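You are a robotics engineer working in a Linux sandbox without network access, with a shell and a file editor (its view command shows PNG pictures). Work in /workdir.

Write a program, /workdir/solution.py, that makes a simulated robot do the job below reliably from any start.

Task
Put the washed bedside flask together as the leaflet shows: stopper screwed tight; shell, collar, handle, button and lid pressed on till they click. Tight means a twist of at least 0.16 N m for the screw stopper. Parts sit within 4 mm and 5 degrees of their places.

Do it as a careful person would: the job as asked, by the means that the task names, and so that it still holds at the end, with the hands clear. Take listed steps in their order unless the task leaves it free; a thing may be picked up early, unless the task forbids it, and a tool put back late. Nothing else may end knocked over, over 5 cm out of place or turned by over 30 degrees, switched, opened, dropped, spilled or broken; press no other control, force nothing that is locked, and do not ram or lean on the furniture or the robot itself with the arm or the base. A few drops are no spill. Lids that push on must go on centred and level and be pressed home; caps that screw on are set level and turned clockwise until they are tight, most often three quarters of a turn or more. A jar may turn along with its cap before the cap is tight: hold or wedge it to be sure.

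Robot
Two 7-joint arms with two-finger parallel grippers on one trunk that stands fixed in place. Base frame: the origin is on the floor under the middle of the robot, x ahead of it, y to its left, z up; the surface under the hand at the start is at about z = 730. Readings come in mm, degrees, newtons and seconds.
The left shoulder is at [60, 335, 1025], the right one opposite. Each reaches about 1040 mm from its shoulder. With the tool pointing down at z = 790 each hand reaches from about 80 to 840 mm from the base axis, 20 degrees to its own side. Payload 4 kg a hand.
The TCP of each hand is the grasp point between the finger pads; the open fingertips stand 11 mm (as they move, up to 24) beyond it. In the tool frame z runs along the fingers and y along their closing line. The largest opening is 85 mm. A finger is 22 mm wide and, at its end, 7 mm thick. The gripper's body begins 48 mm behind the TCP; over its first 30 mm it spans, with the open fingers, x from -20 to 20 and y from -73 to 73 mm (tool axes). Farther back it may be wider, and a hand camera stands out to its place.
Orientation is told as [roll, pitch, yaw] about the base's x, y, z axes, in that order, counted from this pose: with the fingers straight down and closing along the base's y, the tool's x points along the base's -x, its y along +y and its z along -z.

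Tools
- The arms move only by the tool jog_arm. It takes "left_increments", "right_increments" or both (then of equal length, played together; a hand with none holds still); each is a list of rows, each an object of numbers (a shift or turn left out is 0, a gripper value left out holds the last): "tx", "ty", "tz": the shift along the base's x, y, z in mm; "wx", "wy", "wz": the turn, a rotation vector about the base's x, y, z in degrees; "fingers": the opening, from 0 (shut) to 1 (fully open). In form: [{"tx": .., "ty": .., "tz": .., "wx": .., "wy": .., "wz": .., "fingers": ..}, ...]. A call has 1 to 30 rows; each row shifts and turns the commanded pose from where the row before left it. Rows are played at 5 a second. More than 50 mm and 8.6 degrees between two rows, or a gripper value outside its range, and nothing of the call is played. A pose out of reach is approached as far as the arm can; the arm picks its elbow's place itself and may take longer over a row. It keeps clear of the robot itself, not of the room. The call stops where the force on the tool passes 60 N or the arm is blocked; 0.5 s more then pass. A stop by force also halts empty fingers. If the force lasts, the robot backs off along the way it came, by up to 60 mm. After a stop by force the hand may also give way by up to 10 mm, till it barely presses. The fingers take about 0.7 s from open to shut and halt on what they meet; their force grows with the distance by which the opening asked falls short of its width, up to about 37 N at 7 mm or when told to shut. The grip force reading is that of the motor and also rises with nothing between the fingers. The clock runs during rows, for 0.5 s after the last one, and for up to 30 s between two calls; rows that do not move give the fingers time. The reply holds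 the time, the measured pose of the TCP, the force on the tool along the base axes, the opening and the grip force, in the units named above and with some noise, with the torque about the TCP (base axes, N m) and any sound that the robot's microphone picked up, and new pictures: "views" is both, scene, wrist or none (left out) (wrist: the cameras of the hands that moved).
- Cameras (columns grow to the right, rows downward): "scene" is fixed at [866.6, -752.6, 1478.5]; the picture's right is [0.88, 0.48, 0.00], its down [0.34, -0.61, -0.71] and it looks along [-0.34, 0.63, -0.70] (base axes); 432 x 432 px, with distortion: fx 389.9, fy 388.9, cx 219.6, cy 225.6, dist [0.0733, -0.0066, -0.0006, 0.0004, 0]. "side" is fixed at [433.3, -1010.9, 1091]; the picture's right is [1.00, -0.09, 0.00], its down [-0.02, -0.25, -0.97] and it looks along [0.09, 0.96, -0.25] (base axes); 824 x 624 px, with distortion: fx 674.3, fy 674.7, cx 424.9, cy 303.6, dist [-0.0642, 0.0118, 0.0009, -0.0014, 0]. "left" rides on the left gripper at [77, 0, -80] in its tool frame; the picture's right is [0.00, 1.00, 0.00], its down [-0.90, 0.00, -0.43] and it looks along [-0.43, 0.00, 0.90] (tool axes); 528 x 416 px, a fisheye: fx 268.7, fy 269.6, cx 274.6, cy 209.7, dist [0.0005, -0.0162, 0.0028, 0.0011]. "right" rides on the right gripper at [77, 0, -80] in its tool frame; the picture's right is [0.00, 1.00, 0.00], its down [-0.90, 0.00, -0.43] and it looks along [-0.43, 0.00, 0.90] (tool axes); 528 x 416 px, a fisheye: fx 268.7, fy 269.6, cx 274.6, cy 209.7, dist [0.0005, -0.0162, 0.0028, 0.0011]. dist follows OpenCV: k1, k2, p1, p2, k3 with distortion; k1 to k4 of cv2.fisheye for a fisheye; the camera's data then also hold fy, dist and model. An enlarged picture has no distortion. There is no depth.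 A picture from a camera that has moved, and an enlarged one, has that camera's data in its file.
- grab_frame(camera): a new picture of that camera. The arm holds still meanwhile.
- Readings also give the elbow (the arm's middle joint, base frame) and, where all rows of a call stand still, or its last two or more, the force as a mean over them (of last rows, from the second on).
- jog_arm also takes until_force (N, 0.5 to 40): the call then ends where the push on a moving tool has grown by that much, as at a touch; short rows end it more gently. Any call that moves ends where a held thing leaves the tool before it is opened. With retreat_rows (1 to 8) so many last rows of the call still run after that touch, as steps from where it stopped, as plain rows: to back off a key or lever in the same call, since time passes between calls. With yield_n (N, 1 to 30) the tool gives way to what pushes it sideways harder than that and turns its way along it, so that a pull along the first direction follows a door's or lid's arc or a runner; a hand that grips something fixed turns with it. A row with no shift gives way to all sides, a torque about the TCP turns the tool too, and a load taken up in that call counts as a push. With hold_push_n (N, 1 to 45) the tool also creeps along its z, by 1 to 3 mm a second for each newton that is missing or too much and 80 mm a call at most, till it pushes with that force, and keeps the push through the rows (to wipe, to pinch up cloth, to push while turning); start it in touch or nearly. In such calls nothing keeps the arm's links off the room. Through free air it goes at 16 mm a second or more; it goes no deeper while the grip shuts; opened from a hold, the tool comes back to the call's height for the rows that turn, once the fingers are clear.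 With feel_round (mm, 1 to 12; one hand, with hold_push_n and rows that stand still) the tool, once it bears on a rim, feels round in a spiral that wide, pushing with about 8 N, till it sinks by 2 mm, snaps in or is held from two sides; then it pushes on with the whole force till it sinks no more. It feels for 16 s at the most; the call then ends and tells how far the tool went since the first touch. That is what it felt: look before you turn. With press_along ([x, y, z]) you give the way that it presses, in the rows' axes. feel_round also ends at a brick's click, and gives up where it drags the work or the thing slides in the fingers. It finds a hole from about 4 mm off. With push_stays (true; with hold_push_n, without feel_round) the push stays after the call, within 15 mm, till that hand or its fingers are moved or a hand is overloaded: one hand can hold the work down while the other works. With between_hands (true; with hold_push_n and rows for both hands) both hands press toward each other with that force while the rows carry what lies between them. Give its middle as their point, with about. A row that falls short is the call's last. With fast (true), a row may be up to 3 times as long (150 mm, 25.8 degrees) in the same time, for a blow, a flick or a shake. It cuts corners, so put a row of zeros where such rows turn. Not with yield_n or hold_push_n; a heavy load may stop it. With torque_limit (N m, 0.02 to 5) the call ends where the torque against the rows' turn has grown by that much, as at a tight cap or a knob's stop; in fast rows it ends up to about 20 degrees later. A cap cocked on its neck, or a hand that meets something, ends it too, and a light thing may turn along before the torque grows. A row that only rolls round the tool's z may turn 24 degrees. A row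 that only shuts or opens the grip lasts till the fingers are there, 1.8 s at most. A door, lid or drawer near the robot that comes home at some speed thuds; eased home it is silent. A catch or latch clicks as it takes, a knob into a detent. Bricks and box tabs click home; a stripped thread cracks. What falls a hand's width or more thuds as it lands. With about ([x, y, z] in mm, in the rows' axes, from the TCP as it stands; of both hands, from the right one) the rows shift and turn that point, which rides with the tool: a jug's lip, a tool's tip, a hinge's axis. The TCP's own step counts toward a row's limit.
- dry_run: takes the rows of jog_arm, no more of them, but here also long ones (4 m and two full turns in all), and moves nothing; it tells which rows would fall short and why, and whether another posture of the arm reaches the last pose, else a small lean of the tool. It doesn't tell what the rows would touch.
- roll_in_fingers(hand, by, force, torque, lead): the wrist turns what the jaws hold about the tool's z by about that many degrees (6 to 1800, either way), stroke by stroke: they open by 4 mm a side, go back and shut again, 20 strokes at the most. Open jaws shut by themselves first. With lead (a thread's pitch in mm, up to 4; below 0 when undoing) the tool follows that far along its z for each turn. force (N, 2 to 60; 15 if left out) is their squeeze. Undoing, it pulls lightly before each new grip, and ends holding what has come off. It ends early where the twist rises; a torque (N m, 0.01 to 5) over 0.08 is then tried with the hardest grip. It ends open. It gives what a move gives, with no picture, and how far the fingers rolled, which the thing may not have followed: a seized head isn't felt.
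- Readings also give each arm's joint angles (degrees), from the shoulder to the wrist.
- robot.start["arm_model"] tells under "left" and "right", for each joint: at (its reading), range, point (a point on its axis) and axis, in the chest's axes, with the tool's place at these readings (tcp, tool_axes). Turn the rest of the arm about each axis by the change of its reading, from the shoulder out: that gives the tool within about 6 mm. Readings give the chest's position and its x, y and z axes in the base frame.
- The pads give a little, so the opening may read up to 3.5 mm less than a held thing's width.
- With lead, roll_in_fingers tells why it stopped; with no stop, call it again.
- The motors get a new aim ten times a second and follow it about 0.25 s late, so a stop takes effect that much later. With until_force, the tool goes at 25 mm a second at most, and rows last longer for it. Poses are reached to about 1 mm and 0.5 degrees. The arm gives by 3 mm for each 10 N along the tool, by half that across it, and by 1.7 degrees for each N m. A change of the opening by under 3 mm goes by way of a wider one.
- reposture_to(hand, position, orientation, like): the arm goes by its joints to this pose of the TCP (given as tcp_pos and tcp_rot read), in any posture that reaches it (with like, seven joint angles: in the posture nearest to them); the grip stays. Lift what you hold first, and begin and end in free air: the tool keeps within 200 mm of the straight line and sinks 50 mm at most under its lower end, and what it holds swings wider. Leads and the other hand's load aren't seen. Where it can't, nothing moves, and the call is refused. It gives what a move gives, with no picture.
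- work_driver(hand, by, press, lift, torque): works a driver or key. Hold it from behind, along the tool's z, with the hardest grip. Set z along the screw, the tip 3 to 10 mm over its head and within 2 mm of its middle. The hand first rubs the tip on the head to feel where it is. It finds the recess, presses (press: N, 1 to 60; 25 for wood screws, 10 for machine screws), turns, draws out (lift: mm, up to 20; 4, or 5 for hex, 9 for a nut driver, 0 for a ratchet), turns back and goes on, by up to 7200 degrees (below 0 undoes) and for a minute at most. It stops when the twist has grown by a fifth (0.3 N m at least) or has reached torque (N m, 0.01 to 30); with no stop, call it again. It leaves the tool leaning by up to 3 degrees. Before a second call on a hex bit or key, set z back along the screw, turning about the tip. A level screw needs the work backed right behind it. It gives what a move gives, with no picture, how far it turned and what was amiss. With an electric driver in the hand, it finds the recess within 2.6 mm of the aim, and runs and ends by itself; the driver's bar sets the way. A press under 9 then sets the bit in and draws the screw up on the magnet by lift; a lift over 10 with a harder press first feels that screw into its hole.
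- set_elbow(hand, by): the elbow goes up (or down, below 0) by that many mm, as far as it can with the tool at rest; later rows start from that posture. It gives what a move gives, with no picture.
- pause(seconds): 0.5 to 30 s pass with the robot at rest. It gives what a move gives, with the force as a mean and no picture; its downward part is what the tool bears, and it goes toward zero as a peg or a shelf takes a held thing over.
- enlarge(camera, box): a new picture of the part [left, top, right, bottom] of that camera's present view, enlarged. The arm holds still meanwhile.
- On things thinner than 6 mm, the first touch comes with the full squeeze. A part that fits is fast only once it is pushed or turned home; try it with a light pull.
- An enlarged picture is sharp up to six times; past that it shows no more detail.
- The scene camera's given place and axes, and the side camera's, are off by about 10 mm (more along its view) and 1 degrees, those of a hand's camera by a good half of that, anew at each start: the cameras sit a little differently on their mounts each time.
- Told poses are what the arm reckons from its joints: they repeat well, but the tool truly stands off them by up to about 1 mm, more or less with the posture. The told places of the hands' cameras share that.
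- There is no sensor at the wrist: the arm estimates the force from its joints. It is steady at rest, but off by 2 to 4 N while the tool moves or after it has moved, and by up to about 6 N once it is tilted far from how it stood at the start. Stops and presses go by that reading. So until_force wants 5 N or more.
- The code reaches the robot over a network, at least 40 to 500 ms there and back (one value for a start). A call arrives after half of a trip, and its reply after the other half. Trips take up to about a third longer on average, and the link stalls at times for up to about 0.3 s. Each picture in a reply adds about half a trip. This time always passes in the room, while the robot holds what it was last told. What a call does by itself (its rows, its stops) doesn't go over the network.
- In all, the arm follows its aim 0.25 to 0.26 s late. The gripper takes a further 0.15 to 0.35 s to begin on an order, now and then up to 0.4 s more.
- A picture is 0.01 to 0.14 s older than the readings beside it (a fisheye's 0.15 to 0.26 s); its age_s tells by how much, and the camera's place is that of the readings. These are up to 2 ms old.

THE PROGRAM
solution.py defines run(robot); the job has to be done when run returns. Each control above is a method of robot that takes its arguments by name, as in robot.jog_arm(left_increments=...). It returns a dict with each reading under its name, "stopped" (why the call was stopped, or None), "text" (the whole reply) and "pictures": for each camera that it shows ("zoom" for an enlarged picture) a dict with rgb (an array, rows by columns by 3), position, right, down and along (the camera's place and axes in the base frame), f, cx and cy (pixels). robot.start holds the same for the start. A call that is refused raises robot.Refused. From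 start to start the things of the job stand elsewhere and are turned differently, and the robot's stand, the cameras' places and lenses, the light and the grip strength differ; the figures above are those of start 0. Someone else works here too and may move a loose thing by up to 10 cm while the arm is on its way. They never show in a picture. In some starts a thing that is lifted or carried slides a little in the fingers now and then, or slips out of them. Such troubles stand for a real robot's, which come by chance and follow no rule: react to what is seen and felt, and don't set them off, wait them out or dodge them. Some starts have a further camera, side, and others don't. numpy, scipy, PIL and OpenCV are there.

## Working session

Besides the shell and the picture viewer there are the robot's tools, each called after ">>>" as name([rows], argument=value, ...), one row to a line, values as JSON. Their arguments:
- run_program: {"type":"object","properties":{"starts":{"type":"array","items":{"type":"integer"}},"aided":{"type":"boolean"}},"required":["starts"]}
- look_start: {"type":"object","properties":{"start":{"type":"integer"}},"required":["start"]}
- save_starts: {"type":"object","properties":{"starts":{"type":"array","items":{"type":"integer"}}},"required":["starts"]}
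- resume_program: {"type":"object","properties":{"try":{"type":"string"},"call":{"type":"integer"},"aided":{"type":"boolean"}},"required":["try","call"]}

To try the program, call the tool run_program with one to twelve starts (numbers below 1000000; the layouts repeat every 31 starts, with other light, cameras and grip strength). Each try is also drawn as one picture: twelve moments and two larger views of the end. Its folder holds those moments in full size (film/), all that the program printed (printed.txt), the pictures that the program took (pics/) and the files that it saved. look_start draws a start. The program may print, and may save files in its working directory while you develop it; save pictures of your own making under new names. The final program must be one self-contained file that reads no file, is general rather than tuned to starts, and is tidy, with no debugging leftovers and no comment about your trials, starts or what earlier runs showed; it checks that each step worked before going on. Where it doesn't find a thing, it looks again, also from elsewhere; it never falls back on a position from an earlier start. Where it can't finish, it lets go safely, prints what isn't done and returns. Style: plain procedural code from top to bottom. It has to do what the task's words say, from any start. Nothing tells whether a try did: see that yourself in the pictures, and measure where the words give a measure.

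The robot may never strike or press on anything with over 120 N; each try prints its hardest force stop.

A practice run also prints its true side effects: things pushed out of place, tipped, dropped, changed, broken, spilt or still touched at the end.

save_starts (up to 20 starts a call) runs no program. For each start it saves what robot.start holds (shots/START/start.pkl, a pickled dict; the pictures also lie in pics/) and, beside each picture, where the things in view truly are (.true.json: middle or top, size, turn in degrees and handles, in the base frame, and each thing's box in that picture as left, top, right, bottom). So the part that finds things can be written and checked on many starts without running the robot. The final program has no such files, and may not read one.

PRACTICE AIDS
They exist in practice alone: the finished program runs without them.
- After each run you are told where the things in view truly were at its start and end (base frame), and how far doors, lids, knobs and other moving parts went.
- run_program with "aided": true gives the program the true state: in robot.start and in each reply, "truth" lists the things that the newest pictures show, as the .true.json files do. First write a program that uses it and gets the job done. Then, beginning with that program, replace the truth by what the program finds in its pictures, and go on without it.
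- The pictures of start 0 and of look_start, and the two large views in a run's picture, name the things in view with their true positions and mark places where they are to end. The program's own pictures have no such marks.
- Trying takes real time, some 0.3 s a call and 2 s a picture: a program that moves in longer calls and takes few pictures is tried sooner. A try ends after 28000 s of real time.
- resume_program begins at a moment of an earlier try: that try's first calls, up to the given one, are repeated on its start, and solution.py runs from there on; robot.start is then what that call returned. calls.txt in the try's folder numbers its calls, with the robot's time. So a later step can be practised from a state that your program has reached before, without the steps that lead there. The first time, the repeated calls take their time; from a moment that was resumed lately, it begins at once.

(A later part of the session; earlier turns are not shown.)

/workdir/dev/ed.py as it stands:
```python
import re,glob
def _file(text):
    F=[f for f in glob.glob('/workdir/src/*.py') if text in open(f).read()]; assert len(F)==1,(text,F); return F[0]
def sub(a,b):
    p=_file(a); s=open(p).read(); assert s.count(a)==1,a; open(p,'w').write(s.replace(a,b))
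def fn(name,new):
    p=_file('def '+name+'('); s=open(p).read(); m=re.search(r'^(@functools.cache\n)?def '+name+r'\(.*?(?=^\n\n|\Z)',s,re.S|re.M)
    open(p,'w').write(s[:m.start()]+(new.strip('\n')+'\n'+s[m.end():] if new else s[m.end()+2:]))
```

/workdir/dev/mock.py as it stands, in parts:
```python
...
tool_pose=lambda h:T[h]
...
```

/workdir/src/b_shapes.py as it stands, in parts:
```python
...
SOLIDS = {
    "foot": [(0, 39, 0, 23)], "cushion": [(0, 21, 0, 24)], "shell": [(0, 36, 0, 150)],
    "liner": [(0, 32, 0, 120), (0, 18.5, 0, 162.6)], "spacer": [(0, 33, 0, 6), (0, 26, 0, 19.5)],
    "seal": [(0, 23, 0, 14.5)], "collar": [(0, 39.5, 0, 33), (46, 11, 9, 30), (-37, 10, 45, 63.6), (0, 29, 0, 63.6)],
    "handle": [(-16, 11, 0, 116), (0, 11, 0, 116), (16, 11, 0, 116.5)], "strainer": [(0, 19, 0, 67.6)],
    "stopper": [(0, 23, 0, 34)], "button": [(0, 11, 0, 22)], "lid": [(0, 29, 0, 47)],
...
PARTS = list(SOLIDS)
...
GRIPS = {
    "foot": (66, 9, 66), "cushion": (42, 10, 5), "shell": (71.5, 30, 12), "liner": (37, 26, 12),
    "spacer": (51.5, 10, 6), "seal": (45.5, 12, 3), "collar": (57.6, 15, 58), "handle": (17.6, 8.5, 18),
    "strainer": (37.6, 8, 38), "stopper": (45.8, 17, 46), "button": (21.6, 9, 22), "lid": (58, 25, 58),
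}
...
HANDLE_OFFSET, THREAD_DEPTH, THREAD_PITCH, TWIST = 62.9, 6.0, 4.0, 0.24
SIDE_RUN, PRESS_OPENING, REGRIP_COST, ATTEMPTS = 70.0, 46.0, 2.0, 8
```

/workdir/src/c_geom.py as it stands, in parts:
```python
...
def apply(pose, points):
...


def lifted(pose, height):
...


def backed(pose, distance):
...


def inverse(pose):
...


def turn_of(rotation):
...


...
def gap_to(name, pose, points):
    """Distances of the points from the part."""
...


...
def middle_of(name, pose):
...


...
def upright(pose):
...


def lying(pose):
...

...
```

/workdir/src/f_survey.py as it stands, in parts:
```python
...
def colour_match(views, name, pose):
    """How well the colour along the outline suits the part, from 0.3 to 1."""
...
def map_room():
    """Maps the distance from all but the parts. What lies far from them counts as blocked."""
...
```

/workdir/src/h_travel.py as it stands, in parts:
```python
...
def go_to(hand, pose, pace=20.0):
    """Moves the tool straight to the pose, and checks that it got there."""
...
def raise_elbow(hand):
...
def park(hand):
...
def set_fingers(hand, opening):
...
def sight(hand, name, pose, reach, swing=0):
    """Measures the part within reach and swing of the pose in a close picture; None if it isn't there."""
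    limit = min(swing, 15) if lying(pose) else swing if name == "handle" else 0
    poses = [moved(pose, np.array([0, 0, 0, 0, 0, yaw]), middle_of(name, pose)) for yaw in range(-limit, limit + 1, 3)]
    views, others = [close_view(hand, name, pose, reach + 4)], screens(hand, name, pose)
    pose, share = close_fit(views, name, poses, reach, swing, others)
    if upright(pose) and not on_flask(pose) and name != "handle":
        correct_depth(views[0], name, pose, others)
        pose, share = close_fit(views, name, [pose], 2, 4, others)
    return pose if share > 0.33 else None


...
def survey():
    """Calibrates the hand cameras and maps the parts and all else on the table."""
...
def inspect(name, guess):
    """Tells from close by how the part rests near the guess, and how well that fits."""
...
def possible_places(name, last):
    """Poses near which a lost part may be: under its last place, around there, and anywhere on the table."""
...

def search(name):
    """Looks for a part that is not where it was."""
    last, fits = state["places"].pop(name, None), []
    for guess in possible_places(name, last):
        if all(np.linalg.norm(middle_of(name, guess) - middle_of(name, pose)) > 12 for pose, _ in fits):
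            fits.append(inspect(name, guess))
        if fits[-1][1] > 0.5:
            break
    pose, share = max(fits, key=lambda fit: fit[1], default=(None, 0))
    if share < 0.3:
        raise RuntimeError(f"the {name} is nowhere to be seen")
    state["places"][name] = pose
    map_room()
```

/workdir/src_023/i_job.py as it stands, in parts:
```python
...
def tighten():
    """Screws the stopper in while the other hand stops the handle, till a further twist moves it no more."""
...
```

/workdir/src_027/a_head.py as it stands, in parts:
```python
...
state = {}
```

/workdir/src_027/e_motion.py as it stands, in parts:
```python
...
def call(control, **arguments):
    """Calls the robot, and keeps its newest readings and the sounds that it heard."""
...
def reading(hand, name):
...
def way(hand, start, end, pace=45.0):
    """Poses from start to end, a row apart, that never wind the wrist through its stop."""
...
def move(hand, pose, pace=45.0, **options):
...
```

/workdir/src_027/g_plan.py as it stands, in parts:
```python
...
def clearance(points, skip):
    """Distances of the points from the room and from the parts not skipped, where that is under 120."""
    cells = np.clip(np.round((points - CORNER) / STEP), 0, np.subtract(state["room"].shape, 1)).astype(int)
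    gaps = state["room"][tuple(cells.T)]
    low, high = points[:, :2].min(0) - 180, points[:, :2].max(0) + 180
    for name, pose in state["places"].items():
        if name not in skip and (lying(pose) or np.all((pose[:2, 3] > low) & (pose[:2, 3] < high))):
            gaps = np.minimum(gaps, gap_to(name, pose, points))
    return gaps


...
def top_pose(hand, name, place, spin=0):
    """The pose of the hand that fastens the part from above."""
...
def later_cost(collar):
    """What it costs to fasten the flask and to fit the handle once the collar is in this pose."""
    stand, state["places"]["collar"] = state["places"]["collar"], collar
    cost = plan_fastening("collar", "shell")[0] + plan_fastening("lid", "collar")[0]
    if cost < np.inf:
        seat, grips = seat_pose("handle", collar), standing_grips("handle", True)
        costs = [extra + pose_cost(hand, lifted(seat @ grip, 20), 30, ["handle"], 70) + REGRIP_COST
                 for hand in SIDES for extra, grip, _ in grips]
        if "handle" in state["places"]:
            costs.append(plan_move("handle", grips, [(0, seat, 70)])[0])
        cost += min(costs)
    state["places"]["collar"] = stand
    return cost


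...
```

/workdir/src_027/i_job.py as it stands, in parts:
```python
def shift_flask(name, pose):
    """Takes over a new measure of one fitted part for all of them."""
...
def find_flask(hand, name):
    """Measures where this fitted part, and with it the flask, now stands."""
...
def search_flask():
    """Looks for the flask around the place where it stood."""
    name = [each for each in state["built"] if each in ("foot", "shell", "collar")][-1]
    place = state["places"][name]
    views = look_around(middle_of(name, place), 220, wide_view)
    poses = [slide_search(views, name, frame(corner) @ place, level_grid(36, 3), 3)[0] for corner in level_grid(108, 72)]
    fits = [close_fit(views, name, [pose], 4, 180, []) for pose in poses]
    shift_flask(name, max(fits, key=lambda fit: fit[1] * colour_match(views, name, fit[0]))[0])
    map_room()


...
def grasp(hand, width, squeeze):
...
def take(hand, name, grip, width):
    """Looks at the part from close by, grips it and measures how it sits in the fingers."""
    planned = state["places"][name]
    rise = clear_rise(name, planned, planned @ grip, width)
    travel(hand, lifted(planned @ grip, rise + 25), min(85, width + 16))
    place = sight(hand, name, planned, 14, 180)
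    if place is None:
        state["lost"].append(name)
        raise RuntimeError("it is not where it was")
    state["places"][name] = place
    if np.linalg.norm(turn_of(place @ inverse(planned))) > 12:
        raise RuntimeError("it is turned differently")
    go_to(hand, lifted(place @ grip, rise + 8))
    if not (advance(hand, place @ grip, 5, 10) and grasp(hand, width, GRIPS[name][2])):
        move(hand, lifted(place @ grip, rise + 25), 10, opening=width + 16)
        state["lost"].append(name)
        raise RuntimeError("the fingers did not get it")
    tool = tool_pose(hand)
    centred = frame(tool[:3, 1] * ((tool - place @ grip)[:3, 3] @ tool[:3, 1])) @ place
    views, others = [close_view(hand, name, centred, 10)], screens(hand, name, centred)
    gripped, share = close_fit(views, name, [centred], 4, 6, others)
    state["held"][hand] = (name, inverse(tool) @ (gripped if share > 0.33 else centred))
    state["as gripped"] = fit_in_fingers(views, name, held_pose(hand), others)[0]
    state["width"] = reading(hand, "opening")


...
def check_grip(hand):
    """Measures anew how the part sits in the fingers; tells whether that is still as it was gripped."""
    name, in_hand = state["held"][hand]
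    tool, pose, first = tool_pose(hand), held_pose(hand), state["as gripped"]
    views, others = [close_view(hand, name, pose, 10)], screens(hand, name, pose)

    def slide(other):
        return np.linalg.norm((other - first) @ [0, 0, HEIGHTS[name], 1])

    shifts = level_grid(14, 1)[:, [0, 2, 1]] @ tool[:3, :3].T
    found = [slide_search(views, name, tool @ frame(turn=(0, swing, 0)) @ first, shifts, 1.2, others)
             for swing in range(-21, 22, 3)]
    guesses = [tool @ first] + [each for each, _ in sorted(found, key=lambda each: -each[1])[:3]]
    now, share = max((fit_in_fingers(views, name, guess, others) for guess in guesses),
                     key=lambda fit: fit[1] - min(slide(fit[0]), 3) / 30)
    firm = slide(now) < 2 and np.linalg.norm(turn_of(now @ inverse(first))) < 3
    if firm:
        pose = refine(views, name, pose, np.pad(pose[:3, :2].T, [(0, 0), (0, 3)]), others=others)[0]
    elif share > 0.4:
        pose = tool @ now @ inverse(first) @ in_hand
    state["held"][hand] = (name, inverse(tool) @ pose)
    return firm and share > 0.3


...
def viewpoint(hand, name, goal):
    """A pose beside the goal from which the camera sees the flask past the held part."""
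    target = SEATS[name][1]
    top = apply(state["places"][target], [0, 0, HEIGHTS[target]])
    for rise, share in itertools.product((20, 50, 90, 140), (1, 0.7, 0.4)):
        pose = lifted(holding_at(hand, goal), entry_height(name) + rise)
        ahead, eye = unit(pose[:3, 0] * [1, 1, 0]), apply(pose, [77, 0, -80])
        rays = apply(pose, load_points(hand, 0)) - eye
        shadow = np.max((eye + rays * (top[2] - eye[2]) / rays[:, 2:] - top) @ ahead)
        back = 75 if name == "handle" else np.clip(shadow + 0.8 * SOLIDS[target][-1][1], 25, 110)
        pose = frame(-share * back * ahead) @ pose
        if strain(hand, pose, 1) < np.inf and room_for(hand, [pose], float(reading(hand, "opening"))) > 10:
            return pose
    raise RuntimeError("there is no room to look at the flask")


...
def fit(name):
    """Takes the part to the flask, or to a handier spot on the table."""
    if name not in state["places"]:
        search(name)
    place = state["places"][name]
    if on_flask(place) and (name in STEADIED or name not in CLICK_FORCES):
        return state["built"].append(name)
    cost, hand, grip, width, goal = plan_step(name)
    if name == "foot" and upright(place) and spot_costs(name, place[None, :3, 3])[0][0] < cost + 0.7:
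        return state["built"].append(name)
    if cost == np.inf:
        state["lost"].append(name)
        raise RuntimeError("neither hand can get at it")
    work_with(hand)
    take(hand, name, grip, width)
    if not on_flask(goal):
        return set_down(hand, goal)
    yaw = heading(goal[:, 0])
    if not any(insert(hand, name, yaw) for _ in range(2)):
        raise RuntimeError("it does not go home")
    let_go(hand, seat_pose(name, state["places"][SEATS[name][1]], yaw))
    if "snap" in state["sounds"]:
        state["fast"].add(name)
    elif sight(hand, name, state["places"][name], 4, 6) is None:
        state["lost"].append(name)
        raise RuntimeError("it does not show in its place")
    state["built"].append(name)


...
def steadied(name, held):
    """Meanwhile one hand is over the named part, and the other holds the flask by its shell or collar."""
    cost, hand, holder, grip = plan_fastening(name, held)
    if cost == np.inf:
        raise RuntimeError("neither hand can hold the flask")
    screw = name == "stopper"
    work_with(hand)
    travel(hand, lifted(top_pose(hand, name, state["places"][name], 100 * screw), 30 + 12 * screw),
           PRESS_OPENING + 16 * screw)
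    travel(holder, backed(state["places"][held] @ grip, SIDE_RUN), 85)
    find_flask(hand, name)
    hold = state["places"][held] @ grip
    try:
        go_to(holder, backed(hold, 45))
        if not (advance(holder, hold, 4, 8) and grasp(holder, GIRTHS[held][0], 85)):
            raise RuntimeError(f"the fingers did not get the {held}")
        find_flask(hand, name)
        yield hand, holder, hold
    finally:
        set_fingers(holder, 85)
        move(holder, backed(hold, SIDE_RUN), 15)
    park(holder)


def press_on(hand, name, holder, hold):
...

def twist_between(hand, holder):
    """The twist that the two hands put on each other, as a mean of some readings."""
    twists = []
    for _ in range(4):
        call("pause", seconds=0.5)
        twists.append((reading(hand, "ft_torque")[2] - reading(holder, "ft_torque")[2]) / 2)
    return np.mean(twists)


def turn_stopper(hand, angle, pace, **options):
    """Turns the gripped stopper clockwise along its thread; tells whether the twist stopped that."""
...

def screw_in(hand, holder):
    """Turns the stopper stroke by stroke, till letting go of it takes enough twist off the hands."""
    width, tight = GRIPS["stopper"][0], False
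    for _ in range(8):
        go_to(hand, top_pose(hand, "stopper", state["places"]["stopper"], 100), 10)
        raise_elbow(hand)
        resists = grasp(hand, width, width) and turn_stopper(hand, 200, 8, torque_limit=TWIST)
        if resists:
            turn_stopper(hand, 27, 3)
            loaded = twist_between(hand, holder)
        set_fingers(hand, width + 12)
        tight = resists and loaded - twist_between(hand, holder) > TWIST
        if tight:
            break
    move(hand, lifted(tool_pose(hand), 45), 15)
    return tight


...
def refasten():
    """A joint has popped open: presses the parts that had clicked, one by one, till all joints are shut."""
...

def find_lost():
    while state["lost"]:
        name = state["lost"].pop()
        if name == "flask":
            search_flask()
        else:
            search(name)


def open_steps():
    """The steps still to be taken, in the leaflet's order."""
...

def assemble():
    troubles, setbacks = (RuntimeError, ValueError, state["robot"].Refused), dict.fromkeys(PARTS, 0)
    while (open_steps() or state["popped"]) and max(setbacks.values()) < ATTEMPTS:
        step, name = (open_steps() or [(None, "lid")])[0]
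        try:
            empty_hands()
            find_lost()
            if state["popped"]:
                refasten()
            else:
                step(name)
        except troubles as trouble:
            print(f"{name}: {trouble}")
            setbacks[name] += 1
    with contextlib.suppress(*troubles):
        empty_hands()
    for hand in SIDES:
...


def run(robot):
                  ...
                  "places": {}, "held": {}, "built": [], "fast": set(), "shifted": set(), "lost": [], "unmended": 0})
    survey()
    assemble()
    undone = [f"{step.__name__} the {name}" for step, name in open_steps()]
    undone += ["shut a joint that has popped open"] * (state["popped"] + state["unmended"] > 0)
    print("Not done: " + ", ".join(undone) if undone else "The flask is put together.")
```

```bash
cd /workdir && export OPENBLAS_NUM_THREADS=1 && python - <<'E'
exec(open('dev/ed.py').read())
sub('''    firm = slide(now) < 2 and np.linalg.norm(turn_of(now @ inverse(first))) < 3
    if firm:
''','''    swing = np.linalg.norm(turn_of(now @ inverse(first)))
    if slide(now) < 2 and swing < 2.5:
''')
sub('''    return firm and share > 0.3
''','''    return share > 0.3 and swing < 3 and slide(now) < (3.5 if share > 0.55 else 2)
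''')
sub('tells whether that is still as it was gripped.','tells whether that is still much as it was gripped.')
sub('limit = min(swing, 15) if lying(pose) else swing if name == "handle" else 0','limit = min(swing, 15 if lying(pose) else 45 if name == "handle" else 0)')
fn('search','''def search(name):
    """Looks for a part that is not where it was."""
    last, tried, fits = state["places"].pop(name, None), [], [(None, 0)]
    for guess in possible_places(name, last):
        if all(np.linalg.norm(middle_of(name, guess) - middle) > 6 for middle in tried):
            tried.append(middle_of(name, guess))
            fits.append(inspect(name, guess))
        if fits[-1][1] > 0.5:
            break
    pose, share = max(fits, key=lambda fit: fit[1])
    if share < 0.33:
        raise RuntimeError(f"the {name} is nowhere to be seen")
    state["places"][name] = pose
    map_room()
''')
sub('''        raise RuntimeError("it does not go home")''','''        state["lost"].append(name)
        raise RuntimeError("it does not go home")''')
fn('gap_to','''def gap_to(name, pose, points, grounded=False):
    """Distances of the points from the part; grounded, the space under it counts as its own."""
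    x, y, z = np.moveaxis(apply(inverse(pose), points), -1, 0)
    return np.min([np.hypot((np.hypot(x - middle, y) - radius).clip(0), z - np.clip(z, -np.inf if grounded else bottom, top))
                   for middle, radius, bottom, top in SOLIDS[name]], 0)
''')
sub('gaps = np.minimum(gaps, gap_to(name, pose, points))','gaps = np.minimum(gaps, gap_to(name, pose, points, upright(pose)))')
sub('''        cost += min(costs)
''','''        gaps = [np.linalg.norm((seat - place)[:2, 3]) for name, place in state["places"].items() if name in PARTS[-4:]]
        cost += min(costs) + (110 - min([110, *gaps])) / 15
''')
sub('"""What it costs to fasten the flask and to fit the handle once the collar is in this pose."""','"""With the collar in this pose: the cost of fastening, of fitting the handle, and of its being in the way."""')
sub('for rise, share in itertools.product((20, 50, 90, 140), (1, 0.7, 0.4)):','for share, rise in itertools.product((1, 0.8, 0.6, 0.4), (20, 50, 90, 140)):')
sub('np.clip(shadow + 0.8 * SOLIDS[target][-1][1], 25, 110)','np.clip(shadow + 1.1 * SOLIDS[target][-1][1], 25, 140)')
sub('''        move(holder, backed(hold, SIDE_RUN), 15)
    park(holder)
''','''        move(holder, backed(hold, SIDE_RUN), 15)
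    park(holder)
    find_flask(hand, "collar")
''')
fn('twist_between','''def twist_between(hand, holder, count=3):
    """The twist that the two hands put on each other, as a mean of some readings."""
    twists = []
    for _ in range(count):
        call("pause", seconds=0.5)
        twists.append((reading(hand, "ft_torque")[2] - reading(holder, "ft_torque")[2]) / 2)
    return np.mean(twists)
''')
fn('screw_in','''def tighten(hand, holder):
    """Turns the stopper on in small steps; tells whether letting go of it takes enough twist off the hands."""
    width, idle = GRIPS["stopper"][0], twist_between(hand, holder)
    grasp(hand, width, width)
    for _ in range(12):
        turn_stopper(hand, 3, 3)
        if twist_between(hand, holder, 1) - idle > 1.5 * TWIST:
            break
    loaded = twist_between(hand, holder)
    set_fingers(hand, width + 12)
    return loaded - twist_between(hand, holder) > TWIST


def screw_in(hand, holder):
    """Turns the stopper stroke by stroke, and tells whether it came tight."""
    width, tight = GRIPS["stopper"][0], False
    for _ in range(10):
        go_to(hand, top_pose(hand, "stopper", state["places"]["stopper"], 100), 10)
        raise_elbow(hand)
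        resists = grasp(hand, width, width) and turn_stopper(hand, 200, 8, torque_limit=TWIST)
        set_fingers(hand, width + 12)
        tight = resists and tighten(hand, holder)
        if tight:
            break
    move(hand, lifted(tool_pose(hand), 45), 15)
    return tight
''')
sub('70.0, 46.0, 2.0, 8','70.0, 46.0, 2.0, 10')
sub('''            if state["popped"]:
                refasten()''','''            if "known" not in state:
                survey()
            elif state["popped"]:
                refasten()''')
sub('''    survey()
    assemble()''','''    assemble()''')
E
grep -n "def steadied" -A28 src/i_job.py | grep -n "collar"; cat mk.sh; cat dev/mock.py | head -70
```

```text
2:216-    """Meanwhile one hand is over the named part, and the other holds the flask by its shell or collar."""
23:237-    find_flask(hand, "collar")
#!/bin/sh
# sh mk.sh            -> dev build;  sh mk.sh final -> final build;  sh mk.sh runs/NNN_startS CALL -> resume build
cd /workdir
cat src/*.py > solution.py
[ "$1" = final ] && exit 0
cat dev/tail.py >> solution.py
[ -n "$2" ] && python - "$1" "$2" >> solution.py <<'P'
import sys,pickle,zlib,base64
s=pickle.load(open(f'{sys.argv[1]}/state{sys.argv[2]}.pkl','rb')); s.update(pickle.load(open(f'{sys.argv[1]}/room.pkl','rb')))
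print('import zlib,base64\nRESUME_N=',sys.argv[2],'\nRESUME=',base64.b64encode(zlib.compress(pickle.dumps(s),9)))
P
[ -n "$3" ] && cat "$3" >> solution.py
python -m py_compile solution.py
exec(open('/workdir/dev/lib.py').read())
def room_of(s):
    if os.path.exists(f'dev/obst{s}.npy'): return np.load(f'dev/obst{s}.npy')
    H=np.zeros(np.multiply(TILES,TILE//STEP)); G=np.dstack([*np.indices(H.shape)*STEP,0*H])+CORNER
    for n,t in TRUTH[s].items():
        k=n.split()[-1]
        if k in('leaflet','bottle','dish'):
            L=apply(inverse(frame(t['centre'],(0,0,t['yaw']))),G); m=(abs(L[...,0])<t['size'][0]/2)&(abs(L[...,1])<t['size'][1]/2)
            H[m]=((L[...,1]/193+.5)*265)[m] if k=='leaflet' else t['size'][2]
    return H
T={}
tool_pose=lambda h:T[h]
def go(h,p,op):
    r=route(h,T[h],p,op)
    if not r and os.environ.get('V'):
        np.set_printoptions(precision=0); print('NOROUTE',h,list(state['held']),T[h][:3,3],lean_and_spin(h,T[h]),p[:3,3],lean_and_spin(h,p))
        for l in (0,50,100,150,200): 
            W=way(h,lifted(T[h],l+60),lifted(p,l*(p[2,3]<900)),20); print(l,[round(strain(h,w),1) for w in W[::len(W)//6]],np.array([room_for(h,[w],op) for w in W[::2]]),all(within_limits(h,w) for w in W))
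    T[h]=p; return '' if r else '!route'
rng=np.random.default_rng(int(sys.argv[1])); 
for s in map(int,sys.argv[2:]):
    t=time.time(); P=true_poses(s)
    for n in P: P[n]=frame(P[n][:3,3],(0,0,(heading(P[n][:,0]) if sys.argv[1]=='0' else rng.uniform(0,360))*(n in BOXES)))
    state.update(places=P,held={},built=['foot'],working='right',shifted=set()); state.update(heights=room_of(s).copy(),table=cv2.convexHull(np.float32([p[:2,3] for p in P.values()])),known=[p[h][:2] for p in (SHOULDERS,PARKING) for h in SIDES]+[np.array([o[0]-60.,k*o[1]]) for o in OUTLOOKS for k in(1,-1)]); map_room()
    home={h:hand_pose(PARKING[h],bearing(h,PARKING[h])+180) for h in SIDES}; T.update(home); out=[]
    for n in PARTS:
        for k in range(3):
            c,h,grip,w,goal=plan_step(n)
            if n=='foot':
                stay=spot_costs(n,P[n][None,:3,3])[0][0]; out.append(f'stay{stay:.1f}/{c:.1f}')
                if stay<c+.7: break
            if c==np.inf: out.append(n.upper()+'-FAIL'); break
            e=''
            if h!=state['working']: o=state['working']; e+=go(o,home[o],60); state['working']=h
            e+=go(h,lifted(P[n]@grip,GRIPS[n][1]+25),min(85,w+16)); T[h]=P[n]@grip; state['held'][h]=(n,inverse(grip))
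            fl=goal[2,3]>735
            state['readings']={h+'_opening':w}
            try: e+=go(h,viewpoint(h,n,goal) if fl else lifted(goal@grip,30),w)
            except RuntimeError: e+='!view'
            state['held']={}; T[h]=goal@grip; P[n]=goal
            tl=np.degrees(np.arcsin(grip[2,0]))
            if abs(tl)>35 or c>2.5 or e or not fl: out.append(f"{n[:3]}{'' if fl else '>T'}:{h[0]}{tl:.0f},{c:.1f}{e}")
            state['shifted'].add(n)
            if fl or n=='foot': break
        if c==np.inf and n!='foot': P[n]=seat_pose(n,P[SEATS[n][1]],90)
        state['built'].append(n)
        if n in STEADIED:
            c,a,b,g=plan_fastening(n,STEADIED[n]); e=''
            if c<np.inf:
                p=P[STEADIED[n]]@g; e=go(b,home[b],30)+go(a,lifted(top_pose(a,n,P[n]),35),50)+go(b,backed(p,SIDE_RUN),85)+go(b,home[b],85); state['working']=a
            out.append(f"[{b[0]}{heading(p[:,2]):.0f},{c:.1f}{e}]" if c<np.inf else '[FAIL]')
    print(s,f'{time.time()-t:.0f}s',*out,flush=True)
```

```bash
cd /workdir && export OPENBLAS_NUM_THREADS=1 && python - <<'E'
exec(open('dev/ed.py').read())
fn('find_lost','''def find_lost():
    while state["lost"]:
        if state["lost"][-1] == "flask":
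            search_flask()
        else:
            search(state["lost"][-1])
        state["lost"].pop()
''')
sub('''    shift_flask(name, max(fits, key=lambda fit: fit[1] * colour_match(views, name, fit[0]))[0])
''','''    pose, share = max(fits, key=lambda fit: fit[1] * colour_match(views, name, fit[0]))
    if share < 0.3:
        raise RuntimeError("the flask is nowhere to be seen standing")
    shift_flask(name, pose)
''')
sub('while (open_steps() or state["popped"]) and','while (open_steps() or state["popped"] or state["lost"]) and')
sub('''for step, name in open_steps()]
''','''for step, name in open_steps()] + [f"find the {name}" for name in state["lost"]]
''')
E
(python dev/mock.py 1 $(seq 0 2 30) > v/qa.txt 2>&1 & python dev/mock.py 1 $(seq 1 2 30) > v/qb.txt 2>&1; wait); cat v/qa.txt v/qb.txt | sort -n | sed -E 's/stay[^ ]* //' | cut -c1-170
```

```text
0 13s foo>T:r0,0.0 col:r0,2.6 [l-95,0.0] [l-100,0.1] [l-100,0.1]
1 14s [l-85,0.0] [l-90,0.0] [l-90,0.3]
2 11s foo>T:l0,0.5 col:r20,3.7 [r95,0.0] han>T:r30,1.9 str:r40,2.1 [r105,0.0] [r105,0.0]
3 15s sea:r0,2.5 [l-105,0.0] [r125,0.1] [r125,0.1]
4 11s foo>T:r0,0.0 col:r30,4.1 [l-80,0.0] [r90,0.0] [r90,0.0]
5 9s foo>T:l0,0.2 lin:l40,1.6 [l-95,0.0] [l-90,0.0] [l-90,0.0]
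6 19s foo>T:r0,0.8 col:r10,3.6 [r95,0.0] han>T:r50,2.8 sto:r40,2.4 [r95,0.0] [r95,0.2]
7 10s col:r0,3.0 [r115,0.1] [r110,0.1] [r110,0.1]
8 10s foo>T:r0,0.5 col:r30,2.8 [r100,0.0] [r110,0.1] [r110,0.1]
9 11s [l-90,0.0] [l-90,0.0] [l-90,0.0]
10 12s col:r20,3.3 [r85,0.0] han>T:r40,2.0 [l-105,0.0] [l-105,0.0]
11 10s sea:r20,3.7 col:r0,3.1 [l-110,0.0] [r5,0.5] but:l40,3.0 [r5,0.5]
12 11s col:r20,3.7 [l-95,0.0] han>T:r70,3.8 [l-75,0.0] [l-75,0.0]
13 13s [l-85,0.0] [l-90,0.0] [l-90,0.2]
14 11s [r85,0.0] [r95,0.3] [r95,0.3]
15 10s col:r10,3.3 [l-85,0.1] han>T:r30,1.1 [l-85,0.0] [l-85,0.0]
16 11s foo>T:r0,1.3 col:r30,5.3 [l-85,0.0] sto:l40,1.8 [l-90,0.0] but:l40,2.7 lid:r40,4.1 [l-90,0.0]
17 11s foo>T:r10,1.5 col:r40,3.5 [l-110,0.1] [l-90,0.0] [l-90,0.0]
18 10s [l-90,0.0] sto:l40,1.9 [l-85,0.0] but>T:r-20,2.8 [l-85,0.0]
19 10s [l-100,0.0] [r100,0.1] [r100,0.1]
20 11s col:l0,5.5 [r95,1.4] han>T:r20,1.2 [r100,1.5] lid:r30,3.3 [r100,1.5]
21 17s col:r30,3.6 [r95,0.0] [r100,0.5] [r100,0.7]
22 9s col:r40,4.7 [r90,0.0] han>T:r10,0.6 [r105,0.2] [r105,0.2]
23 15s col:r30,4.3 [l-95,0.0] han>T:r20,0.7 [r110,0.2] [r110,0.4]
24 10s [l-115,0.1] [r125,0.1] [r125,0.2]
25 13s foo>T:r0,0.2 [l-100,0.0] [r125,0.1] [r125,0.1]
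26 11s foo>T:r0,0.5 col:r30,3.2 [l-95,0.0] [l-90,0.0] [l-90,0.0]
27 14s col:r40,4.4 [l-100,0.0] [l-110,0.1] [l-110,0.1]
28 21s col:r20,3.4 [l-90,0.0] han>T:r30,1.3 [l-110,0.1] [l-110,0.1]
29 20s [l-105,0.0] [r125,0.1] [r125,0.1]
30 22s foo>T:r0,0.0 col:l40,2.9 [r95,0.0] [r110,0.1] [r110,0.1]
```

```bash
cd /workdir && sh mk.sh
```

```text
(no output)
```

>>> run_program(starts=[11,14,16,18,19,21,22,23], aided=true)

```text
start 11: the program ran to its end; ended at 570 s after 270 calls; force stops 0; side effects: none; picture: runs/028_start11/film.png
truly, at the start (base frame, mm): flask foot middle [335.0, 75.0, 741.0], turned 77.0 degrees; rubber cushion middle [245.0, -127.0, 742.0], turned 52.0 degrees; glass liner middle [511.0, 172.0, 811.0], turned 107.0 degrees; cork spacer middle [608.0, 324.0, 740.0], turned 154.0 degrees; neck seal middle [255.0, 292.0, 737.0], turned -75.0 degrees; tea strainer middle [273.0, 177.0, 764.0], turned -65.0 degrees; steel shell middle [419.0, 270.0, 805.0], turned 79.0 degrees; spout collar middle [507.0, 45.0, 762.0], turned 29.0 degrees; flask handle middle [385.0, -47.0, 788.0], turned -65.0 degrees; screw stopper middle [524.0, -288.0, 747.0], turned -179.0 degrees; pour button middle [306.0, -6.0, 741.0], turned 150.0 degrees; steel lid middle [343.0, -202.0, 753.0], turned -73.0 degrees; leaflet middle [736.0, 7.0, 863.0], turned -100.0 degrees; shampoo bottle middle [440.0, -405.0, 794.0], turned -85.0 degrees; shower gel bottle middle [310.0, -400.0, 794.0], turned -87.0 degrees
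truly, at the end (base frame, mm): flask foot middle [336.0, 74.0, 741.0], turned 77.0 degrees; rubber cushion middle [336.0, 74.0, 754.0], turned 81.0 degrees; glass liner middle [335.0, 74.0, 847.0], turned 82.0 degrees; cork spacer middle [336.0, 74.0, 897.0], turned 108.0 degrees; neck seal middle [336.0, 74.0, 925.0], turned -84.0 degrees; tea strainer middle [336.0, 74.0, 922.0], turned -75.0 degrees; steel shell middle [336.0, 74.0, 817.0], turned 49.0 degrees; spout collar middle [339.0, 73.0, 914.0], turned -15.0 degrees; flask handle middle [397.0, 57.0, 865.0], turned -15.0 degrees; screw stopper middle [336.0, 74.0, 961.0], turned -135.0 degrees; pour button middle [306.0, -6.0, 741.0], turned 150.0 degrees; steel lid middle [343.0, -202.0, 753.0], turned -73.0 degrees; shampoo bottle middle [440.0, -405.0, 794.0], turned -85.0 degrees; conditioner bottle middle [315.0, -490.0, 794.0], turned -96.0 degrees; shower gel bottle middle [310.0, -400.0, 794.0], turned -87.0 degrees; drip dish middle [535.0, -465.0, 739.0], turned -88.0 degrees
truly, parts that move: room light switch rocker turns from -7 (shut) to 7 (open) degrees: 7 at the start, 7 to 7 on the way, 7 at the end
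turned 676.0
stopper: the arm does not reach its aim
turned 676.0
stopper: the arm does not reach its aim
turned 676.0
stopper: the arm does not reach its aim
turned 676.0
stopper: the arm does not reach its aim
turned 676.0
stopper: the arm does not reach its aim
turned 676.0
stopper: the arm does not reach its aim
turned 676.0
stopper: the arm does not reach its aim
turned 676.0
stopper: the arm does not reach its aim
turned 676.0
stopper: the arm does not reach its aim
turned 676.0
stopper: the arm does not reach its aim
Not done: fasten the stopper, fit the button, fit the lid, fasten the lid

start 14: the program ran to its end; ended at 697 s after 325 calls; force stops 0; side effects: none; picture: runs/028_start14/film.png
truly, at the start (base frame, mm): flask foot middle [505.0, -50.0, 741.0], turned -90.0 degrees; rubber cushion middle [429.0, -44.0, 742.0], turned 89.0 degrees; glass liner middle [641.0, 95.0, 811.0], turned -10.0 degrees; cork spacer middle [531.0, 141.0, 740.0], turned 174.0 degrees; neck seal middle [423.0, 133.0, 737.0], turned -170.0 degrees; tea strainer middle [558.0, 60.0, 764.0], turned 128.0 degrees; steel shell middle [602.0, -187.0, 805.0], turned -42.0 degrees; spout collar middle [629.0, -43.0, 762.0], turned -93.0 degrees; flask handle middle [354.0, -40.0, 788.0], turned 162.0 degrees; screw stopper middle [342.0, 53.0, 747.0], turned 12.0 degrees; pour button middle [442.0, -213.0, 741.0], turned -7.0 degrees; steel lid middle [406.0, -304.0, 753.0], turned 16.0 degrees; shampoo bottle middle [540.0, -505.0, 794.0], turned -85.0 degrees; shower gel bottle middle [410.0, -500.0, 794.0], turned -87.0 degrees; leaflet middle [845.0, 18.0, 863.0], turned -97.0 degrees
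truly, at the end (base frame, mm): flask foot middle [506.0, -51.0, 741.0], turned -90.0 degrees; rubber cushion middle [507.0, -51.0, 754.0], turned 90.0 degrees; glass liner middle [507.0, -51.0, 847.0], turned -25.0 degrees; cork spacer middle [506.0, -51.0, 897.0], turned 164.0 degrees; neck seal middle [506.0, -51.0, 925.0], turned 172.0 degrees; tea strainer middle [507.0, -50.0, 922.0], turned 127.0 degrees; steel shell middle [506.0, -51.0, 817.0], turned -27.0 degrees; spout collar middle [505.0, -54.0, 914.0], turned -104.0 degrees; flask handle middle [491.0, -112.0, 865.0], turned -104.0 degrees; screw stopper middle [506.0, -51.0, 955.0], turned 179.0 degrees; pour button middle [506.0, -51.0, 973.0], turned 8.0 degrees; steel lid middle [506.0, -51.0, 970.0], turned 51.0 degrees; shower gel bottle middle [410.0, -500.0, 794.0], turned -87.0 degrees; shampoo bottle middle [540.0, -505.0, 794.0], turned -85.0 degrees; conditioner bottle middle [415.0, -590.0, 794.0], turned -96.0 degrees; drip dish middle [635.0, -565.0, 739.0], turned -88.0 degrees
collar: it is not where it was
turned 555.0
The flask is put together.

start 16: the program ran to its end; ended at 652 s after 352 calls; force stops 0; side effects: none; picture: runs/028_start16/film.png
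truly, at the start (base frame, mm): flask foot middle [625.0, 9.0, 741.0], turned -156.0 degrees; rubber cushion middle [388.0, -48.0, 742.0], turned -84.0 degrees; glass liner middle [563.0, 178.0, 811.0], turned 149.0 degrees; cork spacer middle [680.0, 97.0, 740.0], turned -46.0 degrees; neck seal middle [385.0, 125.0, 737.0], turned -36.0 degrees; tea strainer middle [445.0, -98.0, 764.0], turned 167.0 degrees; steel shell middle [487.0, 53.0, 805.0], turned 99.0 degrees; spout collar middle [850.0, -192.0, 762.0], turned -107.0 degrees; flask handle middle [595.0, -251.0, 788.0], turned -99.0 degrees; screw stopper middle [537.0, -133.0, 747.0], turned 127.0 degrees; pour button middle [520.0, -50.0, 741.0], turned -90.0 degrees; steel lid middle [649.0, -150.0, 753.0], turned 84.0 degrees; leaflet middle [847.0, 187.0, 863.0], turned -34.0 degrees
truly, at the end (base frame, mm): flask foot middle [601.0, -53.0, 741.0], turned -157.0 degrees; rubber cushion middle [601.0, -53.0, 754.0], turned -100.0 degrees; glass liner middle [602.0, -52.0, 847.0], turned 86.0 degrees; cork spacer middle [601.0, -53.0, 897.0], turned -61.0 degrees; neck seal middle [601.0, -53.0, 925.0], turned -67.0 degrees; tea strainer middle [601.0, -53.0, 922.0], turned 165.0 degrees; steel shell middle [601.0, -53.0, 817.0], turned 84.0 degrees; spout collar middle [601.0, -57.0, 914.0], turned -91.0 degrees; flask handle middle [599.0, -116.0, 865.0], turned -92.0 degrees; screw stopper middle [601.0, -53.0, 955.0], turned -34.0 degrees; pour button middle [601.0, -53.0, 973.0], turned -89.0 degrees; steel lid middle [601.0, -53.0, 970.0], turned 69.0 degrees; door lever middle [609.0, 695.0, 1021.0], turned to -0.0 degrees (shut 0.0, open 40.0); room light switch rocker middle [838.0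, 414.0, 1243.0], turned to 7.0 degrees (shut -7.0, open 7.0)
truly, parts that move: room light switch rocker turns from -7 (shut) to 7 (open) degrees: 7 at the start, 7 to 7 on the way, 7 at the end; door lever turns from 0 (shut) to 40 (open) degrees: -0 at the start, -0 to -0 on the way, -0 at the end
turned 520.0
The flask is put together.

start 18: the program ran to its end; ended at 754 s after 382 calls; force stops 0; side effects: none; picture: runs/028_start18/film.png
truly, at the start (base frame, mm): flask foot middle [561.0, -142.0, 741.0], turned 75.0 degrees; rubber cushion middle [314.0, -252.0, 742.0], turned -9.0 degrees; glass liner middle [502.0, 0.0, 811.0], turned -12.0 degrees; cork spacer middle [482.0, 123.0, 740.0], turned -6.0 degrees; neck seal middle [388.0, -56.0, 737.0], turned 68.0 degrees; tea strainer middle [356.0, 61.0, 764.0], turned 108.0 degrees; steel shell middle [670.0, 143.0, 805.0], turned 58.0 degrees; spout collar middle [511.0, -316.0, 762.0], turned 48.0 degrees; flask handle middle [335.0, -471.0, 788.0], turned 162.0 degrees; screw stopper middle [468.0, -172.0, 747.0], turned -14.0 degrees; pour button middle [278.0, -351.0, 741.0], turned -18.0 degrees; steel lid middle [370.0, -365.0, 753.0], turned 31.0 degrees; leaflet middle [781.0, -175.0, 863.0], turned -84.0 degrees; shampoo bottle middle [490.0, -555.0, 794.0], turned -85.0 degrees
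truly, at the end (base frame, mm): flask foot middle [560.0, -142.0, 741.0], turned 74.0 degrees; rubber cushion middle [559.0, -142.0, 754.0], turned -2.0 degrees; glass liner middle [560.0, -143.0, 847.0], turned -27.0 degrees; cork spacer middle [560.0, -143.0, 897.0], turned -36.0 degrees; neck seal middle [560.0, -143.0, 925.0], turned 54.0 degrees; tea strainer middle [560.0, -142.0, 922.0], turned 75.0 degrees; steel shell middle [560.0, -142.0, 817.0], turned 28.0 degrees; spout collar middle [561.0, -146.0, 914.0], turned -75.0 degrees; flask handle middle [576.0, -203.0, 865.0], turned -75.0 degrees; screw stopper middle [560.0, -142.0, 955.0], turned -179.0 degrees; pour button middle [560.0, -142.0, 973.0], turned 11.0 degrees; steel lid middle [560.0, -142.0, 970.0], turned 61.0 degrees; shampoo bottle middle [490.0, -555.0, 794.0], turned -85.0 degrees; shower gel bottle middle [360.0, -550.0, 794.0], turned -87.0 degrees; conditioner bottle middle [365.0, -640.0, 794.0], turned -96.0 degrees; drip dish middle [585.0, -615.0, 739.0], turned -88.0 degrees
cushion: it is not where it was
turned 525.0
The flask is put together.

start 19: the program ran to its end; ended at 645 s after 319 calls; force stops 0; side effects: none; picture: runs/028_start19/film.png
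truly, at the start (base frame, mm): flask foot middle [470.0, -9.0, 741.0], turned -94.0 degrees; rubber cushion middle [459.0, 249.0, 742.0], turned -129.0 degrees; glass liner middle [609.0, 53.0, 811.0], turned -146.0 degrees; cork spacer middle [316.0, 41.0, 740.0], turned -16.0 degrees; neck seal middle [324.0, 243.0, 737.0], turned -63.0 degrees; tea strainer middle [404.0, 168.0, 764.0], turned -20.0 degrees; steel shell middle [564.0, 184.0, 805.0], turned -42.0 degrees; spout collar middle [585.0, -158.0, 762.0], turned -177.0 degrees; flask handle middle [470.0, -313.0, 788.0], turned -159.0 degrees; screw stopper middle [465.0, -187.0, 747.0], turned 111.0 degrees; pour button middle [301.0, 172.0, 741.0], turned -20.0 degrees; steel lid middle [382.0, -173.0, 753.0], turned 171.0 degrees; shampoo bottle middle [490.0, -455.0, 794.0], turned -85.0 degrees; shower gel bottle middle [360.0, -450.0, 794.0], turned -87.0 degrees; leaflet middle [789.0, 28.0, 863.0], turned -83.0 degrees; conditioner bottle middle [365.0, -540.0, 794.0], turned -96.0 degrees
truly, at the end (base frame, mm): flask foot middle [469.0, -11.0, 741.0], turned -95.0 degrees; rubber cushion middle [469.0, -12.0, 754.0], turned -159.0 degrees; glass liner middle [470.0, -11.0, 847.0], turned -162.0 degrees; cork spacer middle [470.0, -11.0, 897.0], turned -3.0 degrees; neck seal middle [470.0, -11.0, 925.0], turned -94.0 degrees; tea strainer middle [470.0, -11.0, 922.0], turned -36.0 degrees; steel shell middle [469.0, -11.0, 817.0], turned -72.0 degrees; spout collar middle [469.0, -15.0, 914.0], turned -90.0 degrees; flask handle middle [469.0, -74.0, 865.0], turned -90.0 degrees; screw stopper middle [469.0, -11.0, 955.0], turned -55.0 degrees; pour button middle [469.0, -11.0, 973.0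], turned -50.0 degrees; steel lid middle [469.0, -11.0, 970.0], turned -174.0 degrees; shampoo bottle middle [490.0, -455.0, 794.0], turned -85.0 degrees; shower gel bottle middle [360.0, -450.0, 794.0], turned -87.0 degrees; conditioner bottle middle [365.0, -540.0, 794.0], turned -96.0 degrees; drip dish middle [585.0, -515.0, 739.0], turned -88.0 degrees
truly, parts that move: room light switch rocker turns from -7 (shut) to 7 (open) degrees: 7 at the start, 7 to 7 on the way, 7 at the end
turned 525.0
The flask is put together.

start 21: the program ran to its end; ended at 588 s after 303 calls; force stops 0; side effects: none; picture: runs/028_start21/film.png
truly, at the start (base frame, mm): flask foot middle [541.0, -61.0, 741.0], turned 99.0 degrees; rubber cushion middle [662.0, -286.0, 742.0], turned -67.0 degrees; glass liner middle [599.0, 88.0, 811.0], turned -118.0 degrees; cork spacer middle [676.0, 26.0, 740.0], turned -152.0 degrees; neck seal middle [385.0, -49.0, 737.0], turned 19.0 degrees; tea strainer middle [492.0, 83.0, 764.0], turned -61.0 degrees; steel shell middle [473.0, 194.0, 805.0], turned 75.0 degrees; spout collar middle [818.0, -57.0, 762.0], turned 138.0 degrees; flask handle middle [673.0, -92.0, 788.0], turned 47.0 degrees; screw stopper middle [587.0, -216.0, 747.0], turned -32.0 degrees; pour button middle [672.0, -166.0, 741.0], turned -34.0 degrees; steel lid middle [748.0, -250.0, 753.0], turned 112.0 degrees; shower gel bottle middle [856.0, -417.0, 794.0], turned -42.0 degrees
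truly, at the end (base frame, mm): flask foot middle [542.0, -62.0, 741.0], turned 97.0 degrees; rubber cushion middle [542.0, -62.0, 754.0], turned -38.0 degrees; glass liner middle [543.0, -61.0, 847.0], turned -177.0 degrees; cork spacer middle [542.0, -61.0, 897.0], turned -167.0 degrees; neck seal middle [542.0, -61.0, 925.0], turned 35.0 degrees; tea strainer middle [542.0, -62.0, 922.0], turned -77.0 degrees; steel shell middle [542.0, -62.0, 817.0], turned 62.0 degrees; spout collar middle [540.0, -65.0, 914.0], turned -121.0 degrees; flask handle middle [509.0, -116.0, 865.0], turned -121.0 degrees; screw stopper middle [542.0, -62.0, 955.0], turned 160.0 degrees; pour button middle [542.0, -62.0, 973.0], turned -20.0 degrees; steel lid middle [542.0, -62.0, 970.0], turned 127.0 degrees; door lever middle [609.0, 695.0, 1021.0], turned to -0.0 degrees (shut 0.0, open 40.0); room light switch rocker middle [838.0, 414.0, 1243.0], turned to 7.0 degrees (shut -7.0, open 7.0)
truly, parts that move: room light switch rocker turns from -7 (shut) to 7 (open) degrees: 7 at the start, 7 to 7 on the way, 7 at the end; door lever turns from 0 (shut) to 40 (open) degrees: -0 at the start, -0 to -0 on the way, -0 at the end
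turned 527.0
The flask is put together.

start 22: the program ran to its end; ended at 757 s after 367 calls; force stops 0; side effects: none; picture: runs/028_start22/film.png
truly, at the start (base frame, mm): flask foot middle [615.0, 97.0, 741.0], turned 128.0 degrees; rubber cushion middle [612.0, -98.0, 742.0], turned 51.0 degrees; glass liner middle [716.0, -153.0, 811.0], turned -62.0 degrees; cork spacer middle [467.0, -9.0, 740.0], turned -29.0 degrees; neck seal middle [674.0, -21.0, 737.0], turned 85.0 degrees; tea strainer middle [633.0, -206.0, 764.0], turned 13.0 degrees; steel shell middle [492.0, 125.0, 805.0], turned -138.0 degrees; spout collar middle [897.0, -136.0, 762.0], turned 46.0 degrees; flask handle middle [746.0, -231.0, 788.0], turned -129.0 degrees; screw stopper middle [515.0, -159.0, 747.0], turned -47.0 degrees; pour button middle [557.0, -232.0, 741.0], turned 118.0 degrees; steel lid middle [655.0, -344.0, 753.0], turned -121.0 degrees; leaflet middle [791.0, 189.0, 863.0], turned -49.0 degrees
truly, at the end (base frame, mm): flask foot middle [615.0, 99.0, 741.0], turned 128.0 degrees; rubber cushion middle [615.0, 99.0, 754.0], turned 67.0 degrees; glass liner middle [615.0, 99.0, 847.0], turned -17.0 degrees; cork spacer middle [615.0, 99.0, 897.0], turned -14.0 degrees; neck seal middle [615.0, 99.0, 925.0], turned 85.0 degrees; tea strainer middle [615.0, 99.0, 922.0], turned 27.0 degrees; steel shell middle [615.0, 99.0, 817.0], turned -138.0 degrees; spout collar middle [616.0, 102.0, 914.0], turned 76.0 degrees; flask handle middle [630.0, 160.0, 865.0], turned 76.0 degrees; screw stopper middle [615.0, 99.0, 955.0], turned 162.0 degrees; pour button middle [615.0, 99.0, 973.0], turned 148.0 degrees; steel lid middle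 [615.0, 99.0, 970.0], turned -31.0 degrees; door lever middle [609.0, 625.0, 1021.0], turned to -0.0 degrees (shut 0.0, open 40.0); door middle [404.0, 829.0, 999.0], turned to 0.0 degrees (shut 0.0, open 100.0); room light switch rocker middle [838.0, 343.0, 1243.0], turned to 7.0 degrees (shut -7.0, open 7.0)
truly, parts that move: room light switch rocker turns from -7 (shut) to 7 (open) degrees: 7 at the start, 7 to 7 on the way, 7 at the end; door lever turns from 0 (shut) to 40 (open) degrees: -0 at the start, -0 to -0 on the way, -0 at the end; door turns from 0 (shut) to 100 (open) degrees: 0 at the start, 0 to 0 on the way, 0 at the end
handle: it is not where it was
turned 511.0
The flask is put together.

start 23: the program ran to its end; ended at 848 s after 374 calls; force stops 0; side effects: none; picture: runs/028_start23/film.png
truly, at the start (base frame, mm): flask foot middle [558.0, -53.0, 741.0], turned 143.0 degrees; rubber cushion middle [620.0, -203.0, 742.0], turned 157.0 degrees; glass liner middle [721.0, 56.0, 811.0], turned 110.0 degrees; cork spacer middle [458.0, 25.0, 740.0], turned -48.0 degrees; neck seal middle [409.0, 159.0, 737.0], turned 25.0 degrees; tea strainer middle [608.0, -286.0, 764.0], turned -54.0 degrees; steel shell middle [538.0, 153.0, 805.0], turned 134.0 degrees; spout collar middle [834.0, -159.0, 762.0], turned 49.0 degrees; flask handle middle [749.0, -92.0, 788.0], turned -144.0 degrees; screw stopper middle [514.0, -173.0, 747.0], turned 67.0 degrees; pour button middle [434.0, -59.0, 741.0], turned 141.0 degrees; steel lid middle [786.0, -279.0, 753.0], turned -108.0 degrees; leaflet middle [850.0, 183.0, 863.0], turned -38.0 degrees
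truly, at the end (base frame, mm): flask foot middle [559.0, -53.0, 741.0], turned 142.0 degrees; rubber cushion middle [559.0, -53.0, 754.0], turned 171.0 degrees; glass liner middle [559.0, -53.0, 847.0], turned 94.0 degrees; cork spacer middle [559.0, -53.0, 897.0], turned -50.0 degrees; neck seal middle [559.0, -53.0, 925.0], turned 20.0 degrees; tea strainer middle [559.0, -52.0, 922.0], turned -25.0 degrees; steel shell middle [559.0, -53.0, 817.0], turned 118.0 degrees; spout collar middle [560.0, -49.0, 914.0], turned 74.0 degrees; flask handle middle [576.0, 8.0, 865.0], turned 74.0 degrees; screw stopper middle [559.0, -52.0, 955.0], turned -99.0 degrees; pour button middle [559.0, -52.0, 973.0], turned 145.0 degrees; steel lid middle [559.0, -52.0, 971.0], turned -84.0 degrees; door lever middle [609.0, 695.0, 1021.0], turned to -0.0 degrees (shut 0.0, open 40.0); room light switch rocker middle [838.0, 414.0, 1243.0], turned to 7.0 degrees (shut -7.0, open 7.0)
truly, parts that move: room light switch rocker turns from -7 (shut) to 7 (open) degrees: 7 at the start, 7 to 7 on the way, 7 at the end; door lever turns from 0 (shut) to 40 (open) degrees: -0 at the start, -0 to -0 on the way, -0 at the end
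seal: it is not where it was
turned 525.0
lid: it has slid in the fingers
The flask is put together.
```

```bash
cd /workdir; n=$(grep "===== fasten stopper" runs/028_start11/dev.txt | head -1 | sed -E 's/\[([0-9]+) .*/\1/'); awk -F'[[ ]' -v a=$n '$2>=a-1 && $2<=a+12' runs/028_start11/dev.txt | sed -E 's/ +/ /g; s/, /,/g; s/F \[[^]]*\] Tz [^ ]*//' | cut -c1-330
```

```text
[198 392s] jog r 5 [336.7,74.1,1025.1] [-0.2,0.1,-30.2]  op 57.5 0.0 J [ 50 26 -10 76 4 78 91]
[199 392s] SIGHT stopper ok 0.87 [335.9 73.4 944.5] moved [-0.2 -0.3 0. ] err [-0.1 -0.6 0.5] dyaw -0.0 tilt 0 z [944.0,978.0]
[199 392s] ===== fasten stopper
[199 392s] FASTEN stopper 0.5 ('left','right')
[200 396s] jog r 15 [449.8,-449.7,1059.4] [0.2,0.0,-102.4]  op 57.5 0.1 J [ 2 14 25 89 -6 78 101]
[201 399s] jog l 12 [335.7,73.5,1024.8] [0.1,0.4,-123.4]  op 62.4 0.1 J [ 58 11 18 99 -3 71 -96]
[202 404s] jog r 30 [294.5,-28.0,997.6] [45.7,-63.6,-44.3]  op 85.3 0.0 J [-30 -61 -95 134 34 16 49]
[203 405s] set r 0 {'by': 172.9076662344446} [294.6,-28.3,997.7] [45.7,-63.6,-44.3]  op 85.3 0.1 J [-30 -61 -95 134 34 16 49]
[204 406s] jog r 10 [294.6,-28.3,997.8] [45.7,-63.6,-44.3]  op 85.3 0.0 J [-30 -61 -95 134 34 16 49]
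[205 406s] jog r 10 [294.6,-28.3,997.8] [45.7,-63.6,-44.3]  op 85.3 0.1 J [-30 -61 -95 134 34 16 49]
[205 406s] TROUBLE turned 676.0
[205 406s] TROUBLE stopper: the arm does not reach its aim
[205 406s] ===== fasten stopper
[205 406s] FASTEN stopper 0.5 ('left','right')
[206 412s] jog r 24 [450.7,-449.6,1060.1] [0.1,0.3,-133.6]  op 85.3 0.1 J [-2 14 20 89 -5 78 69]
[207 413s] jog l 4 [335.8,73.7,1024.8] [-0.1,0.0,-123.4]  op 62.4 0.1 J [ 58 11 18 99 -4 71 -95]
[208 419s] jog r 30 [295.7,-28.5,998.7] [52.8,-58.8,-52.3]  op 85.3 0.1 J [-30 -61 -95 134 35 15 43]
[209 420s] jog r 3 [295.6,-28.6,998.9] [52.7,-58.7,-52.2]  op 85.3 0.0 J [-30 -60 -95 135 35 15 43]
[210 421s] set r 0 {'by': 170.85167337507028} [295.6,-28.6,998.9] [52.7,-58.7,-52.2]  op 85.3 0.1 J [-30 -61 -95 135 35 15 43]
[211 422s] jog r 10 [295.6,-28.6,998.9] [52.7,-58.7,-52.2]  op 85.3 0.0 J [-30 -61 -95 135 35 15 43]
```

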